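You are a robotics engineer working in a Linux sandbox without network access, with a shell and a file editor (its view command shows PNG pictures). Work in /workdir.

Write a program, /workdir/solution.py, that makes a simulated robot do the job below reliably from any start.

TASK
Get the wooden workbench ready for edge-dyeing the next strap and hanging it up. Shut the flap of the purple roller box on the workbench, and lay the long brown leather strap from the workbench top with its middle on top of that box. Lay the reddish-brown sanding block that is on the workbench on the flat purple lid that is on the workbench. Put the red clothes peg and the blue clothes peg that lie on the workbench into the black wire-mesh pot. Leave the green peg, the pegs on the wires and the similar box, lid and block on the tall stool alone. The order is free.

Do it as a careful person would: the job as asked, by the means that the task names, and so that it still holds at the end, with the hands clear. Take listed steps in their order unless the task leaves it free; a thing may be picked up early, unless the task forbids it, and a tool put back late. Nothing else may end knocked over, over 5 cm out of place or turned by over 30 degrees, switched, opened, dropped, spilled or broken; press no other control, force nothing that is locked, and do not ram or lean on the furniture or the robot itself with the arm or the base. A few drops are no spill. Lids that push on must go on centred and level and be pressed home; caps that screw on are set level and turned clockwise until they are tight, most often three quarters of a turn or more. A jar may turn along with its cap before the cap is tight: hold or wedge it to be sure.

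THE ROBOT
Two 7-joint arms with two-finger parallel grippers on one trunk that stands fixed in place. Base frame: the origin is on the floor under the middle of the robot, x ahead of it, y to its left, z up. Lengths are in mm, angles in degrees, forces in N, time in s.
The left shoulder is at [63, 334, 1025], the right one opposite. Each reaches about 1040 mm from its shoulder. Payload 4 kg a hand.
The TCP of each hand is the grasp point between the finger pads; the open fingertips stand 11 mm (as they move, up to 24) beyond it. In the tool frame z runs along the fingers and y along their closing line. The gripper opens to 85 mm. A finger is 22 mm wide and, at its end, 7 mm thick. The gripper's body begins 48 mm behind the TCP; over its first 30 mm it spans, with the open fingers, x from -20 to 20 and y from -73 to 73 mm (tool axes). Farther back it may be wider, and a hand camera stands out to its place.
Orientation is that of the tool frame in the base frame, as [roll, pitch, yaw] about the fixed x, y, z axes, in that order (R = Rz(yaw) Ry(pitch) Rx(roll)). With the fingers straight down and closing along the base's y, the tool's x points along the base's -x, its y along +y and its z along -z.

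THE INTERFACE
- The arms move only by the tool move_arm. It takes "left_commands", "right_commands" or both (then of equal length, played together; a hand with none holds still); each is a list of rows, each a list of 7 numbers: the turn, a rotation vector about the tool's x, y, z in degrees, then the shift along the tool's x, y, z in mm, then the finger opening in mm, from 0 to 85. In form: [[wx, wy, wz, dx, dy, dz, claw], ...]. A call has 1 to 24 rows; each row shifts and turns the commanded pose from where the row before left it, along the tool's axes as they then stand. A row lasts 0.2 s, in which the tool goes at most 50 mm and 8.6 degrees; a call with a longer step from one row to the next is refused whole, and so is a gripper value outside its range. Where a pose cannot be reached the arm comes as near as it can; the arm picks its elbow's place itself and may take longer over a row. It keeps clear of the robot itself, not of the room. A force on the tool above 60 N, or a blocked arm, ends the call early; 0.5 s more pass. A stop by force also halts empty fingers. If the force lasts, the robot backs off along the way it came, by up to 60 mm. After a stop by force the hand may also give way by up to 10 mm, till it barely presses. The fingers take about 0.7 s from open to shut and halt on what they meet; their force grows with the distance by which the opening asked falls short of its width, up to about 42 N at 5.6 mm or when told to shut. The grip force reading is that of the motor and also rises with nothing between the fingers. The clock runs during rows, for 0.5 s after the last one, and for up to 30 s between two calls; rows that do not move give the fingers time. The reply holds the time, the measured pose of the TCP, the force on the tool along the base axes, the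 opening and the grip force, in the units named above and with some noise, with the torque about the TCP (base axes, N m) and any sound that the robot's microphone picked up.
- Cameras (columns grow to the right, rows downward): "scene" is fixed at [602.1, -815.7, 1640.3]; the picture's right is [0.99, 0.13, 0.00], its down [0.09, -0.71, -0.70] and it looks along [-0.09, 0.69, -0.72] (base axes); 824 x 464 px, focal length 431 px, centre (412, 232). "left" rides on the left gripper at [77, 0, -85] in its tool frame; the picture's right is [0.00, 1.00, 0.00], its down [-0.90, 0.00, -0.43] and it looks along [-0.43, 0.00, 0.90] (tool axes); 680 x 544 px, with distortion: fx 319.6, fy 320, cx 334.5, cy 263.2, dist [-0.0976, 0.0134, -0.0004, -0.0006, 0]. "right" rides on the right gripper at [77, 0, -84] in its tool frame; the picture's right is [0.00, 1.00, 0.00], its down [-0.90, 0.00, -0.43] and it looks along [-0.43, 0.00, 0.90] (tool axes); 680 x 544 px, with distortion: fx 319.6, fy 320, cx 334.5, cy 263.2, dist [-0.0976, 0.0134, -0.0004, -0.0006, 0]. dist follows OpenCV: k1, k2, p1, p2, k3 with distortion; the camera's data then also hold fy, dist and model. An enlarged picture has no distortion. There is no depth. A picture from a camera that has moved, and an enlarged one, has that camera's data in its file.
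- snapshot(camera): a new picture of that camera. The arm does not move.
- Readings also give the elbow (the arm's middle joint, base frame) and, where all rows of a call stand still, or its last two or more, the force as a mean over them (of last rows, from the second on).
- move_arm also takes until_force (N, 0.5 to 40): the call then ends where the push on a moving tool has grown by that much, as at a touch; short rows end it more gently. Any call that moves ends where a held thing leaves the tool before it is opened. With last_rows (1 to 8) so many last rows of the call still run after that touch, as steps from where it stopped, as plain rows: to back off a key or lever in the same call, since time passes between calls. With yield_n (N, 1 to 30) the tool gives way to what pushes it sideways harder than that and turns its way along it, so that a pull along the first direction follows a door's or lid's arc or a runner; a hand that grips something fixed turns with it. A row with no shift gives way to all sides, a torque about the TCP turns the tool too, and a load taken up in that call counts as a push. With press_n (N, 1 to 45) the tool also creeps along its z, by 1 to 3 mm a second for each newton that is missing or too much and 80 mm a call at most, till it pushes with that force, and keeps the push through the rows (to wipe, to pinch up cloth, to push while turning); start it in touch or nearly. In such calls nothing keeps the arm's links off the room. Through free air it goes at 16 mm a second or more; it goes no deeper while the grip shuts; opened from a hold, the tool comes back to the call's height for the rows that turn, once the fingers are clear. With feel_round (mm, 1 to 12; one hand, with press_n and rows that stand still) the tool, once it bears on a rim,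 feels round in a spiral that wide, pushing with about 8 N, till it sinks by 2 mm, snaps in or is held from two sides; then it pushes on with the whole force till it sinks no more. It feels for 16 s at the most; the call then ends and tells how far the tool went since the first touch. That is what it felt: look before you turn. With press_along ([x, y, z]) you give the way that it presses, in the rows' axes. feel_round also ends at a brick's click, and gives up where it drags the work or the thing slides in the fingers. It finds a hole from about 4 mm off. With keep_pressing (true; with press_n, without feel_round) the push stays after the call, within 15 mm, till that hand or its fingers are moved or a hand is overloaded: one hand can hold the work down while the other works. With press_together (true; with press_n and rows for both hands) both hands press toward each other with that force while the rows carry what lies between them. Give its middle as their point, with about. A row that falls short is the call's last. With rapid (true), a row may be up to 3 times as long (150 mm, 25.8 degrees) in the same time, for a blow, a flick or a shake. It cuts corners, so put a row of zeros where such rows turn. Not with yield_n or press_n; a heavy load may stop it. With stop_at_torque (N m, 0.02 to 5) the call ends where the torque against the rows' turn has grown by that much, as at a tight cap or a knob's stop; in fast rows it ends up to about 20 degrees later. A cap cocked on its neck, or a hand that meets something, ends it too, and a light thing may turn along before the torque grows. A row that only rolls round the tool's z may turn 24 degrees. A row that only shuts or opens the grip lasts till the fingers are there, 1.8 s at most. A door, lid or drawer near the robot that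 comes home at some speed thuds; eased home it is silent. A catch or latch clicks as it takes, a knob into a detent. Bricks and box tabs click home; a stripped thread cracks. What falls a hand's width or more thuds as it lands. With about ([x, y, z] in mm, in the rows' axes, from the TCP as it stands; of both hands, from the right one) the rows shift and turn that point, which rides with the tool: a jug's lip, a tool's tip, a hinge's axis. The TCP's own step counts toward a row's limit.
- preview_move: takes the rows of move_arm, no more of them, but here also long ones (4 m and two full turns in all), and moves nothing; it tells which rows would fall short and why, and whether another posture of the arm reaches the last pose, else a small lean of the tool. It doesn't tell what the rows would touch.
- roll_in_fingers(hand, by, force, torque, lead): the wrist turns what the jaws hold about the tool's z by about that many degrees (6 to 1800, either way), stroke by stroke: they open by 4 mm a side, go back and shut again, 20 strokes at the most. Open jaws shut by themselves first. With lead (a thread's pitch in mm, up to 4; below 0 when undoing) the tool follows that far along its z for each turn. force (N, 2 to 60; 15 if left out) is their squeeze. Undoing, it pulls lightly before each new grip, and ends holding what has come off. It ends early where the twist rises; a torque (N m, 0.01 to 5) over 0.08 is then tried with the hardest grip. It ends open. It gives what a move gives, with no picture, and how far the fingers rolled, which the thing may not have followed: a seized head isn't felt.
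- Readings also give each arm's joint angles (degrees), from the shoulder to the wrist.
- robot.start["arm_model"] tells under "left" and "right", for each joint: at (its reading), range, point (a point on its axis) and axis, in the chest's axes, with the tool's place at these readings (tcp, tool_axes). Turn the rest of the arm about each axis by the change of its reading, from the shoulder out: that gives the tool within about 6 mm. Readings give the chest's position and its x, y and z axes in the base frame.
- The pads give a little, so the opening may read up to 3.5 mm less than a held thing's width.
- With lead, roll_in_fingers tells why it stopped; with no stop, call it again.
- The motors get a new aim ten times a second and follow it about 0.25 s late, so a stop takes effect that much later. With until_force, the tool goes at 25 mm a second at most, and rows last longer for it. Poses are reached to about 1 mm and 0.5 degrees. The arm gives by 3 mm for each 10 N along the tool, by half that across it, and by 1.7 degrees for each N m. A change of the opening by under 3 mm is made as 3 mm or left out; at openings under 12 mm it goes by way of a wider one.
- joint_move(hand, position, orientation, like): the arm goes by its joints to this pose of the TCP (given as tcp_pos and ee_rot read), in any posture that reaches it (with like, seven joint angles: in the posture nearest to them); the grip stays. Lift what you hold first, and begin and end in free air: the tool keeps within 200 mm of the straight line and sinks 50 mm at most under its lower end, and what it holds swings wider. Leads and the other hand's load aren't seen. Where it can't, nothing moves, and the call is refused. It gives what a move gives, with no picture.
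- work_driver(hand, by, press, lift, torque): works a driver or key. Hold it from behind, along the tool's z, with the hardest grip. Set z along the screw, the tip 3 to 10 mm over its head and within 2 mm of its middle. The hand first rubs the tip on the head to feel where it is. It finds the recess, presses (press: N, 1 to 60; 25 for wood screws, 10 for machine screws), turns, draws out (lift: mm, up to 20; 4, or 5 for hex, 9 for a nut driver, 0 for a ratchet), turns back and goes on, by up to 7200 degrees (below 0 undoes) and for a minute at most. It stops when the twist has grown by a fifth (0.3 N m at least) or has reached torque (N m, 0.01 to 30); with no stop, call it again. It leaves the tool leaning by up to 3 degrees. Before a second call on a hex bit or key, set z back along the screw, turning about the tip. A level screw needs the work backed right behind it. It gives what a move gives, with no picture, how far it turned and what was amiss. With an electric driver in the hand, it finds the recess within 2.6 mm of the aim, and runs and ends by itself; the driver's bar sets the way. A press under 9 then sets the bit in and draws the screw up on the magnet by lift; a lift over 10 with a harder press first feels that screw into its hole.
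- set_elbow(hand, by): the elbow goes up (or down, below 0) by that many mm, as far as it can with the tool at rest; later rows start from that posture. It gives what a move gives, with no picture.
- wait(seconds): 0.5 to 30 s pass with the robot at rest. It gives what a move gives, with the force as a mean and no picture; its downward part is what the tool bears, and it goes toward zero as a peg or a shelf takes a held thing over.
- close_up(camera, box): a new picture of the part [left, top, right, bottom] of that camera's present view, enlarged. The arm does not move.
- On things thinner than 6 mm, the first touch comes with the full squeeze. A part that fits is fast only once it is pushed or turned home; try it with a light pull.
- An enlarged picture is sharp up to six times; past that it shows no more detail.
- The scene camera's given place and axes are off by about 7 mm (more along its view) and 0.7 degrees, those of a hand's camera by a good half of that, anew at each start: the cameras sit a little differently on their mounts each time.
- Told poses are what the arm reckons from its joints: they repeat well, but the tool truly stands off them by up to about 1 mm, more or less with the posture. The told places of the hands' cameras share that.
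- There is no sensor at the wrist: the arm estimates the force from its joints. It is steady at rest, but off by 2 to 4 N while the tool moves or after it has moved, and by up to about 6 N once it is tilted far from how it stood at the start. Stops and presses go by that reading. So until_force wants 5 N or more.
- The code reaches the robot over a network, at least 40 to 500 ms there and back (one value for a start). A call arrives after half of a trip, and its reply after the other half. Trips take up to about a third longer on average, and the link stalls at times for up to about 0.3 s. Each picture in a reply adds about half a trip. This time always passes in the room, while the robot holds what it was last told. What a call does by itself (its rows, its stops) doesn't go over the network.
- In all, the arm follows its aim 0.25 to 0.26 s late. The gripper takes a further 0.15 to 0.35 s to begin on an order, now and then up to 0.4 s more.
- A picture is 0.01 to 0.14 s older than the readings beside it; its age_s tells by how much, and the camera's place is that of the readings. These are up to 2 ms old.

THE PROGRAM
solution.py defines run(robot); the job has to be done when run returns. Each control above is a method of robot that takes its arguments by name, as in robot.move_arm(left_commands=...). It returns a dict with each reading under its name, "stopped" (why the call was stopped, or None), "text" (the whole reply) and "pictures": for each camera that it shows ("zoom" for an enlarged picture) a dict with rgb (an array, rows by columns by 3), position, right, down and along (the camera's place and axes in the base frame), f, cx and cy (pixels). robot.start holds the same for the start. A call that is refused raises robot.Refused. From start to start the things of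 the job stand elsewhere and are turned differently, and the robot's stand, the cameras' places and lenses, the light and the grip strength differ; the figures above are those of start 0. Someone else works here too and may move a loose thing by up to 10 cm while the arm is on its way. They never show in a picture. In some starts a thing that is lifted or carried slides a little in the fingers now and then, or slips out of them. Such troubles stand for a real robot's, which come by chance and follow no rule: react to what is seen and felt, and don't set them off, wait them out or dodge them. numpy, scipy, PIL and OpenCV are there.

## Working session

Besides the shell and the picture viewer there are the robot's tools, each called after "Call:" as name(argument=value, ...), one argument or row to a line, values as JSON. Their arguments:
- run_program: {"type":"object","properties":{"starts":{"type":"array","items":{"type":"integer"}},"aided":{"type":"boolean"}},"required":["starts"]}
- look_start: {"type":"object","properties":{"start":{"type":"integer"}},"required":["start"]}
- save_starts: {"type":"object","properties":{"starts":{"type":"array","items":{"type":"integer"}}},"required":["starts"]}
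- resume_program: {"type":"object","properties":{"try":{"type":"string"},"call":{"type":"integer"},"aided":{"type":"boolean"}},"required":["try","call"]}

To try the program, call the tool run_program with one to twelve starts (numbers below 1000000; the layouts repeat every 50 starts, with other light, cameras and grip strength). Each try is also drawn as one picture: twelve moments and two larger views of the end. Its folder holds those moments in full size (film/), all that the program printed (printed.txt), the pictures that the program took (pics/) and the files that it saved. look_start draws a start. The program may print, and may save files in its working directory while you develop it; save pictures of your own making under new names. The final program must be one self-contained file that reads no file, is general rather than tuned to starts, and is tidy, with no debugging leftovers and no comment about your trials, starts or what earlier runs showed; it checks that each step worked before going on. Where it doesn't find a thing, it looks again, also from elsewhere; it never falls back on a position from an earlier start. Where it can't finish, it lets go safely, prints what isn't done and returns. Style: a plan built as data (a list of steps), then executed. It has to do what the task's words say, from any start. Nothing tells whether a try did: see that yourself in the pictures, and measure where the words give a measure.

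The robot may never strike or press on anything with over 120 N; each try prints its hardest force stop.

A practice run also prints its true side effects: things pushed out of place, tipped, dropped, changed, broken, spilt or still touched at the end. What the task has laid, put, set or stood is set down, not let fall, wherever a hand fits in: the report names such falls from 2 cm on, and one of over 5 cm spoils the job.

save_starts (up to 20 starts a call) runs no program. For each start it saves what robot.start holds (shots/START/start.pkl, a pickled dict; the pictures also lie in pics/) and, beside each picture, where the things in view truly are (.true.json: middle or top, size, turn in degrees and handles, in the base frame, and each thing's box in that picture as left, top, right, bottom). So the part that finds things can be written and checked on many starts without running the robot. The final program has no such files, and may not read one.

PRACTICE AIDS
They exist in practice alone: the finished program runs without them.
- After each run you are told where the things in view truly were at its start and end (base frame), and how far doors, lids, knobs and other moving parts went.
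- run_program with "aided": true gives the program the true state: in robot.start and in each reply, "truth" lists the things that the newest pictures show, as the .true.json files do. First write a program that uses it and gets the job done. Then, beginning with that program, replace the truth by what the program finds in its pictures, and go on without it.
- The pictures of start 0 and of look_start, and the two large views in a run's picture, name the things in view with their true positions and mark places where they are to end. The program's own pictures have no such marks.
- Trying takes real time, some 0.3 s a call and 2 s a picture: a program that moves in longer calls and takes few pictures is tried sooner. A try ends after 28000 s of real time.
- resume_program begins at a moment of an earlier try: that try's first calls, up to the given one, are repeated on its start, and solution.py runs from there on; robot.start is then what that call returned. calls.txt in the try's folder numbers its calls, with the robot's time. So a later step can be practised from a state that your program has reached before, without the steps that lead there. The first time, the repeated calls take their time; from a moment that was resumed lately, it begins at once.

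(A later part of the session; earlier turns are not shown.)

View /workdir/pics/a.png

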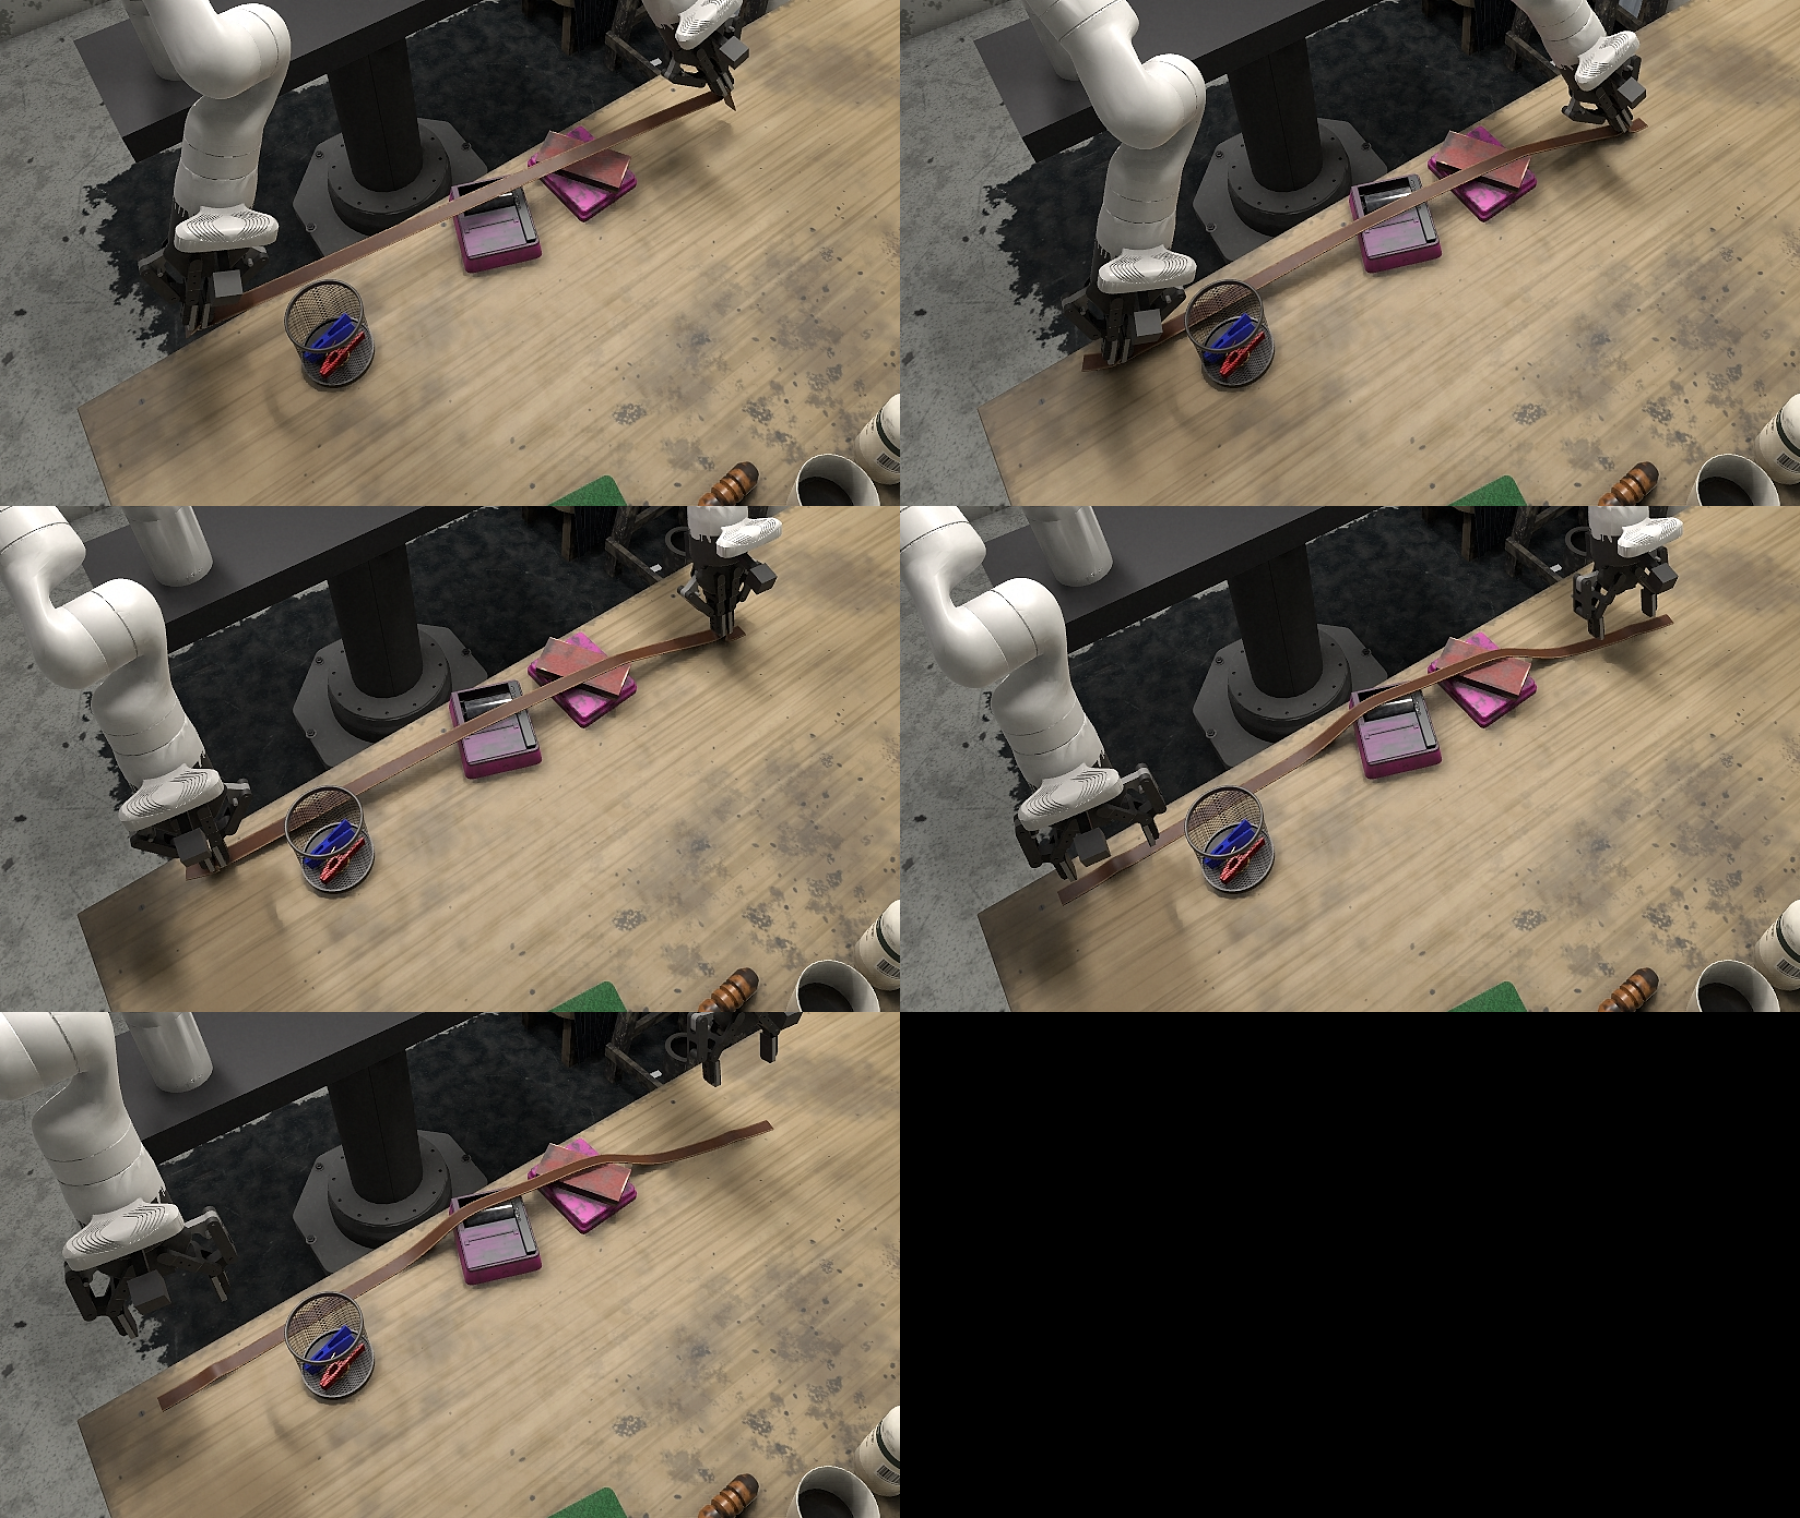

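```bash
cd /workdir && ls && wc -l parts/*.py && cat parts/10_head.py && cat parts/60_job.py
```

```text
__pycache__
build.sh
dev
mont.py
parts
pics
runs
shots
solution.py
start0
tab.py
truth.py
  111 parts/10_head.py
  126 parts/20_arms.py
  135 parts/30_views.py
  230 parts/35_things.py
  173 parts/40_bench.py
  257 parts/50_worker.py
  442 parts/60_job.py
   66 parts/70_plan.py
 1540 total
"""Ready the workbench: shut the roller box, pegs into the pot, block on the lid, strap across the box.

Lengths are in mm, angles in degrees, forces in N.
A hand's pose is [x, y, z, yaw, pitch, roll]: the middle of the shut fingertips, the heading of the
tool's x, the lean of the fingers toward that heading, and their lean to the left of it.
A thing's place is [x, y, yaw] on the bench.
"""
import copy
import itertools
from dataclasses import dataclass, replace
from functools import partial

import cv2
import numpy as np
from scipy import ndimage
from scipy.spatial.transform import Rotation

HANDS = ("left", "right")

TIP = 24.0              # shut fingertips beyond the TCP
OPEN = 85.0
TRAVEL = 140.0          # fingertips over the bench on their way, above all that stands in the work area


class Trouble(Exception):
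    """An attempt at a step did not work out."""


# ---------------------------------------------------------------- geometry

def heading(angle):
    a = np.radians(angle)
    return np.stack([np.cos(a), np.sin(a)], -1)


def bearing(vector):
    return np.degrees(np.arctan2(vector[..., 1], vector[..., 0]))


def wrap(angle, period=360.0):
    return (angle + period / 2) % period - period / 2


def norm(vector):
    return np.linalg.norm(vector, axis=-1)


def turned(points, angle):
    c, s = np.cos(np.radians(angle)), np.sin(np.radians(angle))
    return np.stack([c * points[..., 0] - s * points[..., 1], s * points[..., 0] + c * points[..., 1]], -1)


def to_bench(place, points):
    return place[..., :2] + turned(np.asarray(points, float), place[..., 2])


def to_thing(place, points):
    return turned(points[..., :2] - place[:2], -place[2])


def at_height(points, z):
    return np.concatenate([points, np.broadcast_to(z, points.shape[:-1])[..., None]], -1)


def grid(*axes):
    return np.array(list(itertools.product(*axes)), float)


def tool_axes(pose):
    angles = np.stack([180 + pose[..., 5], -pose[..., 4], pose[..., 3]], -1)
    return Rotation.from_euler("xyz", angles.reshape(-1, 3), degrees=True).as_matrix().reshape(*pose.shape[:-1], 3, 3)


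def lifted(pose, by):
    return pose + [0, 0, by, 0, 0, 0]


def tip_shortfall(opening):
    """How far the fingertips stand behind their shut place at this opening."""
    link = 57.15
    return link - np.sqrt(link ** 2 - (opening / 2 - 6) ** 2)


def fingertip_corners(opening):
    half = opening / 2
    return grid([-11, 11], [-half - 7, -half, half, half + 7], [-tip_shortfall(opening)])


def lowest_corner(pose, opening):
    """Height of the lowest fingertip corner over the pose's point."""
    return (tool_axes(pose)[..., 2, :] @ fingertip_corners(opening).T).min(-1)


def hand_points(opening):
    """Points on the outside of the hand, in tool axes from the pose's point."""
    half, short = opening / 2, tip_shortfall(opening)
    knuckle = 63 + 10 * opening / OPEN
    profile = [(11, half + 7, short), (11, half + 13, short + 15), (12, half + 17, short + 28),
               (14, half + 32, short + 43), (14, (half + 32 + knuckle) / 2, short / 2 + 62),
               (14, knuckle, 82), (14, knuckle - 3, 100), (20, half + 10, short + 45), (20, 25, 75)]
    fingers = [grid([-x, 0, x], [-y, y], [-back]) for x, y, back in profile]
    rings = [at_height(radius * heading(np.arange(0, 360, 30)), -back)
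             for radius, back in ((40, 100), (45, 130), (48, 170), (48, 240), (50, 330))]
    fittings = [grid([55, 80, 108], [-24, 0, 24], [-95, -145]), grid([-62], [-22, 22], [-105, -150]),
                grid([90], [-45, 0, 45], [-190, -230])]
    return np.concatenate([fingertip_corners(opening)] + fingers + rings + fittings)


def hand_at(poses, opening):
    return poses[..., None, :3] + hand_points(opening) @ tool_axes(poses).swapaxes(-1, -2)



# ---------------------------------------------------------------- the steps

@dataclass
class Grasp:
    """How a kind of thing is taken from above."""
    spots: tuple            # along the thing, the best first
    askew: tuple            # turns of the hand against the thing that still work
    openings: tuple         # the best first
    width: float
    lowest: float           # the fingertips stay between these heights over the thing's floor
    highest: float


PEG_GRASP = Grasp((3,), (0, -10, 10, -18, 18, -26, 26, -34, 34), (46.0, 52.0, 40.0), 26.0, 0.5, 3.5)
BLOCK_GRASP = Grasp((0, -12, 12, -24, 24), (0, -10, 10, -20, 20), (80.0, 73.0, 66.0), 54.0, 2.0, 8.0)

PINCH_OPENING = 52.0
PINCH_PITCH = ((520.0, 760.0), (6.0, 24.0))     # the fingers lean more, the farther from the robot they are
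PINCH_FOLD = 19.0           # length of strap that goes into the fold on the inner side of a pinch
PINCH_STAGE = (35.0, 70.0)  # from how far back and up the hand looks at the strap
PINCH_LIFT = 45.0
PINCH_OFFSETS = np.arange(380.0, 170.0, -20.0)
STRAP_CARRY = 200.0
STRAP_STRETCH = 5.0         # how far the taut strap is stretched on its way down, to keep it straight
STRAP_EASE = 16.0           # how far the hands then come together before they let go
SPLAY = 24.0                # outward lean of the fingers while the loose ends land, lest these curl under
STRAP_BOW = 11.0            # how far its middle springs toward the robot once it is let go, give or take 16
RELEASE_OPENING = 80.0      # wide, so that the fold cannot wedge between the pads
RELEASE_HEIGHTS = (16.0, 31.0, 46.0)


@dataclass
class Lane:
    """Where the taut strap comes down past the pot's rim and where it ends; where each hand holds and lets go."""
    entry: np.ndarray
    place: np.ndarray
    offsets: dict
    heights: dict


def strap_pose(point, z, yaw, roll=0.0):
    """The pose whose near fingertip corners, which make the pinch, stand at this point and height."""
    pitch = np.interp(point[..., 0], *PINCH_PITCH)
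    pose = np.stack(np.broadcast_arrays(point[..., 0], point[..., 1], z, yaw, pitch, roll), -1)
    pose[..., :3] += 7 * tool_axes(pose)[..., 0]
    return pose


def strap_holding(place, offset, z, slack=0.0, roll=0.0):
    """The pose of the hand that holds the strap at this offset from its middle, the middle being at this place."""
    side = np.sign(offset)
    reach = offset - side * (PINCH_FOLD + slack / 2)
    return strap_pose(place[..., :2] + reach[..., None] * heading(place[..., 2] + 90), z, place[..., 2], -side * roll)


class Job(Worker):
    def __init__(self, robot):
        super().__init__(robot)
        self.flap_pressed_home, self.block_set_down, self.failed_grasps = False, False, []

    def require(self, names):
        known = self.bench.things.keys() | ({"strap"} if self.bench.strap else set())
        if not known >= set(names):
            raise Trouble("not found: " + ", ".join(sorted(set(names) - known)))

    # ---- the flap

    def flap_is_shut(self):
        return self.flap_pressed_home and "box" in self.bench.things and self.bench.things["box"].kind is SHUT_BOX

    def flap_way(self, start, along, over_hinge):
        """From a pose behind the flap, the pose this far in front of the hinge and over it."""
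        box = self.bench.things["box"]
        aside = np.clip(to_thing(box.place, start[..., :2])[..., 1], HINGE[1] - 15, HINGE[1] + 15)
        pose = start.copy()
        pose[..., :2] = to_bench(box.place, np.stack(np.broadcast_arrays(HINGE[0] + along, aside), -1))
        pose[..., 2] = box.floor + HINGE[2] + over_hinge - lowest_corner(start, 0.0)
        return pose

    def plan_flap(self, hands):
        box = self.bench.things["box"]
        behind, aside, turn, pitch, roll = with_leans(grid([48, 42], np.arange(-30, 31, 10), np.arange(-120, 121, 30)))
        points = to_bench(box.place, HINGE[:2] + np.c_[-behind, aside])
        poses = np.c_[points, np.full(len(turn), box.floor + HINGE[2] + 38), wrap(box.place[2] + turn), pitch, roll]
        cost = 0.3 * abs(aside) + (48 - behind) + 0.08 * abs(turn) + 10 * (abs(turn) > 90) + 0.5 * np.hypot(pitch, roll)

        def clearance(batch):
            start = poses[batch]
            way = np.array([start, self.flap_way(start, 0, 38), self.flap_way(start, 44, 0)])
            behind_flap = Thing(OPEN_BOX, box.place, box.floor).gap(hand_at(start, 0.0)).min(-1)
            return np.minimum(self.bench.clearance(way, 0.0, ignore=["box"]).min(0), 4 * behind_flap)

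        hand, best = self.choose(hands, poses, cost, clearance)
        return hand, poses[best]

    def shut_flap(self):
        """Pushes the flap over from behind with the shut fingers and presses it home."""
        arms = self.arms
        hand, start = self.home_in("box", self.plan_flap, [(0, 90), (0, 25)], opening=0.0)
        clicks = arms.clicks
        self.hover({hand: start}, direct=True)
        arms.go({hand: self.flap_way(start, 24, 36)}, step=5.0, until_force=self.GUARD)
        arms.move({hand: self.flap_way(start, 44, 18)}, step=5.0, until_force=self.GUARD)
        touched = arms.feel(hand, self.flap_way(start, 44, -6), force=8.0)
        if not touched:
            raise Trouble("the flap was not under the fingers")
        for force in (14.0, 22.0, 32.0, 44.0):
            if arms.clicks == clicks:
                arms.press(hand, force, [0.0] * 8)
        self.flap_pressed_home = arms.clicks > clicks or arms.pose[hand][2] < self.flap_way(start, 44, 7)[2]
        self.look_over(hand, "box", [OPEN_BOX, SHUT_BOX])

    def look_over(self, hand, name, kinds):
        """Finds a thing afresh from above its last place."""
        bench = self.bench
        point = bench.things[name].place[:2]
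        self.rise([hand])
        self.hover({hand: np.array([*point, bench.height, self.arms.pose[hand][3], 0, 0])}, back=25, up=170)
        view = self.view(hand)
        thing, quality = bench.locate(name, kinds, [view], bench.work_area() & (norm(MAP_POINTS - point) < 70))
        if quality <= FAIR_MATCH:
            raise Trouble(f"the {name} does not show where it should be")
        bench.things[name] = thing
        return view

    # ---- picking and placing

    def plan_grasp(self, name, grasp, hands):
        """Chooses the hand and its pose, and sets its opening for the moves to come."""
        bench, thing = self.bench, self.bench.things[name]
        spot, askew, flip, opening, pitch, roll = with_leans(grid(grasp.spots, grasp.askew, [0, 180], grasp.openings))
        points = to_bench(thing.place, np.c_[spot, 0 * spot])
        poses = np.c_[points, 0 * spot, wrap(thing.place[2] + askew + flip), pitch, roll]
        sizes = [opening == width for width in grasp.openings]
        lowest = np.select(sizes, [lowest_corner(poses, width) for width in grasp.openings])
        poses[:, 2] = thing.floor + grasp.lowest - np.minimum(lowest, lowest_corner(poses, grasp.width))
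        slant = np.sin(np.radians(abs(roll)))
        upper_tip = poses[:, 2] + tip_shortfall(grasp.width) + grasp.width / 2 * slant
        pads = grid([-11, 0, 11], [-0.5, 0.5]) * np.c_[np.ones(len(spot)), opening][:, None]
        margin = thing.gap(to_bench(poses[:, None, [0, 1, 3]], pads)).min(-1) - thing.kind.height * slant
        cost = 0.25 * abs(spot - grasp.spots[0]) + 0.4 * abs(askew) + 0.5 * abs(pitch) + abs(roll)
        cost += 6 * np.maximum(upper_tip - thing.floor - grasp.highest, 0) ** 2
        cost += 0.1 * abs(opening - grasp.openings[0]) + crowding(3 * margin - 4)
        for failed in self.failed_grasps:
            cost += 30 * ((norm(points - failed[:2]) < 10) & (abs(wrap(poses[:, 3] - failed[3], 180)) < 7))
        ignore = [other for other, under in bench.things.items() if other == name or under.top <= thing.floor + 1]

        def clearance(batch):
            return np.select([size[batch] for size in sizes],
                             [bench.clearance(poses[batch], width, ignore) for width in grasp.openings])

        hand, best = self.choose(hands, poses, cost, clearance)
        self.arms.opening[hand] = opening[best]
        return hand, poses[best]

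    def pick(self, name, grasp):
        arms, bench = self.arms, self.bench
        hand, pose = self.home_in(name, partial(self.plan_grasp, name, grasp), [(0, TRAVEL), (0, 36)])
        self.failed_grasps.append(pose)
        self.hover({hand: pose}, up=20, direct=True)
        if arms.feel(hand, pose):
            if arms.pose[hand][2] > pose[2] + 4:
                raise Trouble(f"the fingers came down on something beside the {name}")
            arms.move({hand: lifted(arms.pose[hand], 1.0)})
        arms.grip([hand], 0.0)
        self.holds[hand] = Hold(name, arms.pose[hand] * [1, 1, 1, 1, 1, 0], bench.things.pop(name))
        if not 0.3 * grasp.width < arms.width(hand) < grasp.width + 10:
            raise Trouble(f"the fingers did not close on the {name}")
        self.failed_grasps.pop()
        self.rise([hand])
        self.check_grip(hand)
        return hand

    def placings(self, hand, middle, yaws):
        """Poses that bring the middle of the held thing's underside to this point, with the thing's tilt at each."""
        hold = self.holds[hand]
        yaw, pitch, roll = with_leans(wrap(yaws)[:, None])
        poses = np.c_[np.zeros((len(yaw), 3)), yaw, pitch, roll]
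        axes = tool_axes(poses)
        poses[:, :3] = middle - axes @ hold.in_tool(at_height(hold.thing.place[:2], hold.thing.floor))
        return poses, np.degrees(np.arccos(np.clip(axes[:, 2] @ tool_axes(hold.pose)[2], -1, 1)))

    # ---- the pegs

    def peg_is_potted(self, name):
        return name in self.bench.potted

    def pot_peg(self, name):
        """Takes the peg by its spring and lets it go as deep in the pot as the fingers get."""
        arms, bench = self.arms, self.bench
        hand = self.pick(name, PEG_GRASP)

        def plan(hands):
            pot = bench.things["pot"]
            poses, tilt = self.placings(hand, at_height(pot.place[:2], pot.top - 27), np.arange(-120.0, 121.0, 15.0))
            cost = 0.2 * tilt + abs(poses[:, 4]) + 2 * abs(poses[:, 5])
            _, best = self.choose(hands, poses, cost, lambda i: bench.clearance(poses[i], 36.0, ["pot", *PEGS]))
            return hand, poses[best]

        for _ in range(4):
            _, pose = self.home_in("pot", plan, [(0, 70), (0, 40)], hands=[hand])
            self.hover({hand: pose}, up=36, direct=True)
            arms.feel(hand, pose, force=5.0)
            self.check_grip(hand)
            if arms.pose[hand][2] < pose[2] + 12 and self.is_in_pot(hand):
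                break
            self.rise([hand])
        else:
            raise Trouble(f"the {name} does not go into the pot")
        arms.grip([hand], arms.width(hand) + 9)
        del self.holds[hand]
        self.rise([hand])
        self.look_into_pot()
        if name not in bench.potted:
            raise Trouble(f"the {name} does not show in the pot")

    def is_in_pot(self, hand):
        """Whether the pot's outline shows round the held peg. Deep in the hand's shadow it shows but faintly."""
        view = self.see_past_hold(hand, self.view(hand))
        held = self.holds[hand].corners(view.pose).mean(0)[:2]
        place, quality = Matcher(POT, [view], self.bench.height).fit(np.append(held, 0.0), least_seen=0.15)
        return quality > FAIR_MATCH / 2 and norm(place[:2] - held) < 20

    # ---- the block

    def block_is_on_lid(self):
        block, lid = self.bench.things.get("block"), self.bench.things.get("lid")
        return bool(self.block_set_down and block and lid and lid.gap(block.place[:2]) < -28)

    def lay_block(self):
        """Takes the block across its width and sets it on the middle of the lid, lengthwise if it can."""
        arms, bench = self.arms, self.bench
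        self.block_set_down = False
        hand = self.pick("block", BLOCK_GRASP)
        hold, stages = self.holds[hand], [(65, 120), (45, 45)]

        def plan(hands):
            lid = bench.things["lid"]
            lengthwise = lid.place[2] - hold.thing.place[2] + hold.pose[3]
            poses, tilt = self.placings(hand, at_height(lid.place[:2], lid.top), lengthwise + np.arange(0, 360, 15))
            cost = 3 * tilt + 0.25 * abs(wrap(poses[:, 3] - lengthwise, 180))
            cost += 30 * ramp(map_value(bench.inset, stood_off(poses, *stages[0])[:, :2]), 50, 0)

            def clearance(batch):
                way = np.array([poses[batch], stood_off(poses[batch], *stages[1])])
                load = bench.gap(hold.corners(way), ["lid"]).min(-1)
                return np.minimum(bench.clearance(way, BLOCK_GRASP.openings[0], ["lid"]), load).min(0)

            return hand, poses[self.choose(hands, poses, cost, clearance)[1]]

        _, pose = self.home_in("lid", plan, stages, hands=[hand])
        self.hover({hand: pose}, up=20, direct=True)
        touched = arms.feel(hand, lifted(pose, -10))
        self.check_grip(hand)
        if not touched:
            raise Trouble("the lid was not under the block")
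        arms.grip([hand], BLOCK_GRASP.openings[0])
        del self.holds[hand]
        self.block_set_down = True
        bench.things["block"] = replace(hold.thing, place=bench.things["lid"].place)
        bench.follow([self.look_over(hand, "block", [BLOCK])], "lid")

    # ---- the strap

    def strap_is_laid(self):
        return self.bench.strap_on_box

    def pinch_costs(self, hand):
        """The offsets from the strap's middle at which this hand can pinch it, with their costs."""
        bench, strap = self.bench, self.bench.strap
        offsets = SIDE[hand] * PINCH_OFFSETS
        poses = strap_pose(strap.at(offsets), bench.height + 2, strap.square(offsets))
        way = np.array([[self.arms.within_reach(hand, pose) for pose in part]
                        for part in (poses, stood_off(poses, *PINCH_STAGE))])
        cost = 1.5 * (PINCH_OFFSETS[0] - PINCH_OFFSETS) + crowding(bench.clearance(way, PINCH_OPENING).min(0))
        usable = (offsets > strap.offsets[0] + 35) & (offsets < strap.offsets[-1] - 35) & np.isfinite(cost)
        usable &= (map_value(bench.inset, strap.at(offsets)) > 25) & (self.arms.spare_reach(hand, way[0]) > -2)
        if not usable.any():
            raise Trouble(f"the {hand} hand cannot get at the strap")
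        return dict(zip(offsets[usable], cost[usable]))

    def lane_costs(self, places):
        """For straight lines across the box, what speaks against each, and the room that it leaves to the pot."""
        bench, box = self.bench, self.bench.things["box"]
        points = to_bench(places[:, None], grid([0], np.linspace(-STRAP_LENGTH / 2, STRAP_LENGTH / 2, 89)))
        middles = to_bench(places[:, None], grid(np.array([16, 0, -16]) - STRAP_BOW, [0]))
        costs = 0.1 * abs(places[:, 2]) + (norm(middles[:, 1] - box.place[:2]) / 3.5) ** 2
        costs += 80 * ramp(box.gap(middles).max(-1), -30, 0) ** 2
        front = points[..., 0].min(-1) - bench.front        # along the front edge the strap would slide off
        costs += 60 * ramp(front, 55, 5) ** 2 + 10 * np.maximum(5 - front, 0)
        costs += 0.2 * STRAP_LENGTH * (map_value(bench.inset, points) < 0).mean(-1)
        costs += crowding(bench.back - 10 - points[..., 0].max(-1))
        gaps = {name: thing.gap(points).min(-1) - STRAP_WIDTH / 2 for name, thing in bench.things.items()}
        room = gaps.pop("pot", np.full(len(places), np.inf))
        for name in gaps.keys() - {"box"}:
            costs += 3 * ramp(gaps[name], 30, 8) + 6 * ramp(gaps[name], 8, -5)
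        return costs + 0.25 * crowding(room), room

    def plan_lane(self, pinch_costs):
        """The best line across the box at whose ends the hands can let go."""
        bench = self.bench
        turn, aside = grid(np.arange(-60, 61, 1.5), STRAP_BOW + np.arange(-27, 31, 3)).T
        places = np.c_[bench.things["box"].place[:2] + aside[:, None] * heading(turn), turn]
        costs, room = self.lane_costs(places)
        best = (np.inf, None)
        for i in np.argsort(costs):
            if costs[i] >= best[0]:
                break
            total, lane = costs[i], Lane(places[i].copy(), places[i], {}, {})
            if room[i] < 22:
                pot_side = np.sign(to_thing(places[i], bench.things["pot"].place)[0])
                lane.entry[:2] -= pot_side * (22 - room[i]) * heading(turn[i])
            for hand, options in pinch_costs.items():
                offset, rise = grid(list(options), RELEASE_HEIGHTS).T
                poses = strap_holding(places[i], offset, bench.height + rise)
                cost = np.repeat(list(options.values()), len(RELEASE_HEIGHTS)) + 0.4 * rise
                cost += crowding(bench.clearance(poses, RELEASE_OPENING))
                cost += 1e3 * (self.arms.spare_reach(hand, poses) < -30)
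                total += cost.min()
                lane.offsets[hand], lane.heights[hand] = offset[cost.argmin()], bench.height + rise[cost.argmin()]
            best = min(best, (total, lane), key=lambda choice: choice[0])
        if best[0] > 700:
            raise Trouble("there is no room for the strap across the box")
        return best[1]

    def pinch_pose(self, hand, offset, slid):
        """The pose for a pinch at this offset as the hand's camera now shows the strap, which may have slid along."""
        bench, strap, view = self.bench, self.bench.strap, self.view(hand)
        line = trace_strap([view], bench.height + 2, bench.work_area())
        if line is None:
            raise Trouble("the strap is not where it was")
        old_end, along = strap.line[-1 if offset > 0 else 0], heading(strap.square(offset) + 90)
        end = line[np.argmax(offset * line @ along)]
        around_end = at_height(end + grid([-12, 12], [-12, 12]), bench.height)
        if view.sample(view.seen, around_end).min() > 0.9 and map_value(bench.inset, old_end) > 25:
            slid = (end - old_end) @ along
        point = strap.at(offset) + slid * along
        nearest = norm(line - point).argmin()
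        stretch = line[max(nearest - 15, 0):nearest + 16]
        pose = strap_pose(line[nearest], bench.height + 2, wrap(bearing(stretch[-1] - stretch[0]) - 90, 180))
        if abs(slid) > 60 or norm(line[nearest] - point) > 70 or bench.clearance(pose, PINCH_OPENING) < 0:
            raise Trouble("the strap is not where it was")
        return pose

    def pinch(self, hand, offset, slid):
        """Pinches up a fold of the strap and lifts it a little toward the middle; gives where it took it."""
        arms, bench = self.arms, self.bench
        pose = strap_pose(bench.strap.at(offset + slid), bench.height + 2, bench.strap.square(offset))
        for spot in offset - SIDE[hand] * np.array([0, 12, 5, 18]):
            for _ in range(2):
                self.hover({hand: pose}, *PINCH_STAGE, opening=PINCH_OPENING, direct=spot != offset)
                before, pose = pose, self.pinch_pose(hand, spot, slid)
                if norm(pose[:2] - before[:2]) < 25:
                    break
            self.hover({hand: pose}, up=12, direct=True)
            if not arms.feel(hand, lifted(pose, -14)) or arms.pose[hand][2] > pose[2] + 8:
                raise Trouble(f"the {hand} hand did not come down on the strap")
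            arms.slipped.discard(hand)
            arms.press(hand, 10.0, [PINCH_OPENING] * 2 + [0.0] * 6)
            self.holds[hand] = Hold("strap", pose)
            inward = -SIDE[hand] * heading(pose[3] + 90)
            arms.go({hand: pose + [*(PINCH_LIFT / 2 * inward), PINCH_LIFT, 0, 0, 0]}, step=10.0)
            if arms.width(hand) > 1.2:
                return spot, pose[:2] - 7 * tool_axes(pose)[:2, 0]
            arms.go({hand: lifted(pose, 6)}, step=10.0)
            arms.grip([hand], PINCH_OPENING)
            del self.holds[hand]
        raise Trouble(f"the {hand} hand cannot pinch up the strap")

    def pinch_strap(self, wanted):
        """Takes the strap near each end; gives the offsets, and the place of the straight line between the pinches."""
        left, left_point = self.pinch("left", wanted["left"], 0.0)
        right, right_point = self.pinch("right", wanted["right"], PINCH_FOLD)
        chord = left_point - right_point
        middle = left_point - chord * left / (left - right)
        return {"left": left, "right": right}, np.append(middle, bearing(chord) - 90)

    def pull_taut(self, offsets):
        """Draws the hands apart until the strap pulls back; gives the slack that they then stand at."""
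        arms = self.arms
        apart = np.r_[32 * heading(bearing(arms.pose["left"] - arms.pose["right"])), 0, 0, 0, 0]
        targets = {hand: arms.pose[hand] + SIDE[hand] * apart for hand in HANDS}
        never_taut = arms.move(targets, step=2.0, until_force=6.0)
        for hand in HANDS:
            self.check_grip(hand)
        if never_taut:
            raise Trouble("the strap does not come taut")
        return offsets["left"] - offsets["right"] - 2 * PINCH_FOLD - norm((arms.pose["left"] - arms.pose["right"])[:2])

    def carry_strap(self, offsets, start, goal, step=20.0, **options):
        """Moves both hands from one stand of (x, y, yaw, left z, right z, slack, roll) to another."""
        way = abs(goal - start)
        length = norm(way[:2]) + np.radians(way[2]) * STRAP_LENGTH / 2 + way[3:5].max()
        count = int(np.ceil(length / step + way[6] / 6)) + 1
        stands = np.linspace(start, goal, count + 1)[1:]
        paths = {hand: strap_holding(stands[:, :3], np.full(count, offsets[hand]), stands[:, 3 + i], *stands[:, 5:].T)
                 for i, hand in enumerate(HANDS)}
        arrived = self.arms.follow(paths, give=8.0, **options)
        for hand in HANDS:
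            self.check_grip(hand)
        if not arrived:
            raise Trouble("carrying the strap was stopped: " + self.arms.reading["stopped"])
        return goal

    def lay_strap(self):
        """Lifts the strap near both ends, carries it over the box and lowers it across, drawn taut."""
        arms, bench = self.arms, self.bench
        self.survey()
        self.require(["strap", "box"])
        if bench.things["box"].kind is not SHUT_BOX:
            raise Trouble("the flap is still open")
        lane = self.plan_lane({hand: self.pinch_costs(hand) for hand in HANDS})
        offsets, place = self.pinch_strap(lane.offsets)
        slack = self.pull_taut(offsets)
        low, high = bench.height + PINCH_LIFT, bench.height + STRAP_CARRY
        stand = self.carry_strap(offsets, np.r_[place, low, low, slack, 0], np.r_[place, high, high, slack, 0])
        lane = self.plan_lane({hand: {offsets[hand]: 0.0} for hand in HANDS})
        for _ in range(3):
            stand = self.carry_strap(offsets, stand, np.r_[lane.entry, high, high, slack, 14])
            views = [self.view(hand) for hand in HANDS]
            before = {name: thing.place for name, thing in bench.things.items()}
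            for name in before:
                bench.follow(views, name, least_seen=0.7)
            if all(norm((bench.things[name].place - was)[:2]) < 12 for name, was in before.items()):
                break
            lane = self.plan_lane({hand: {offsets[hand]: 0.0} for hand in HANDS})
        stand = self.carry_strap(offsets, stand, np.r_[lane.entry, high - 60, high - 60, slack + 6, 0])
        stand[5] = self.pull_taut(offsets) - STRAP_STRETCH
        self.lower_strap(offsets, stand, lane)
        self.survey()

    def lower_strap(self, offsets, stand, lane):
        """Brings the taut strap down with its loose ends splayed outward, eases the pull and lets go."""
        under_rim, slack = self.bench.height + POT.height - 25, stand[5]
        down = np.r_[lane.place, [lane.heights[hand] for hand in HANDS]]
        for goal in (np.r_[lane.entry, under_rim, under_rim, slack, -SPLAY], np.r_[down, slack + 2, -SPLAY],
                     np.r_[down, slack + STRAP_EASE, 0]):
            stand = self.carry_strap(offsets, stand, goal, step=5.0, until_force=15.0)
        self.arms.grip(HANDS, RELEASE_OPENING)
        self.holds = {}
```

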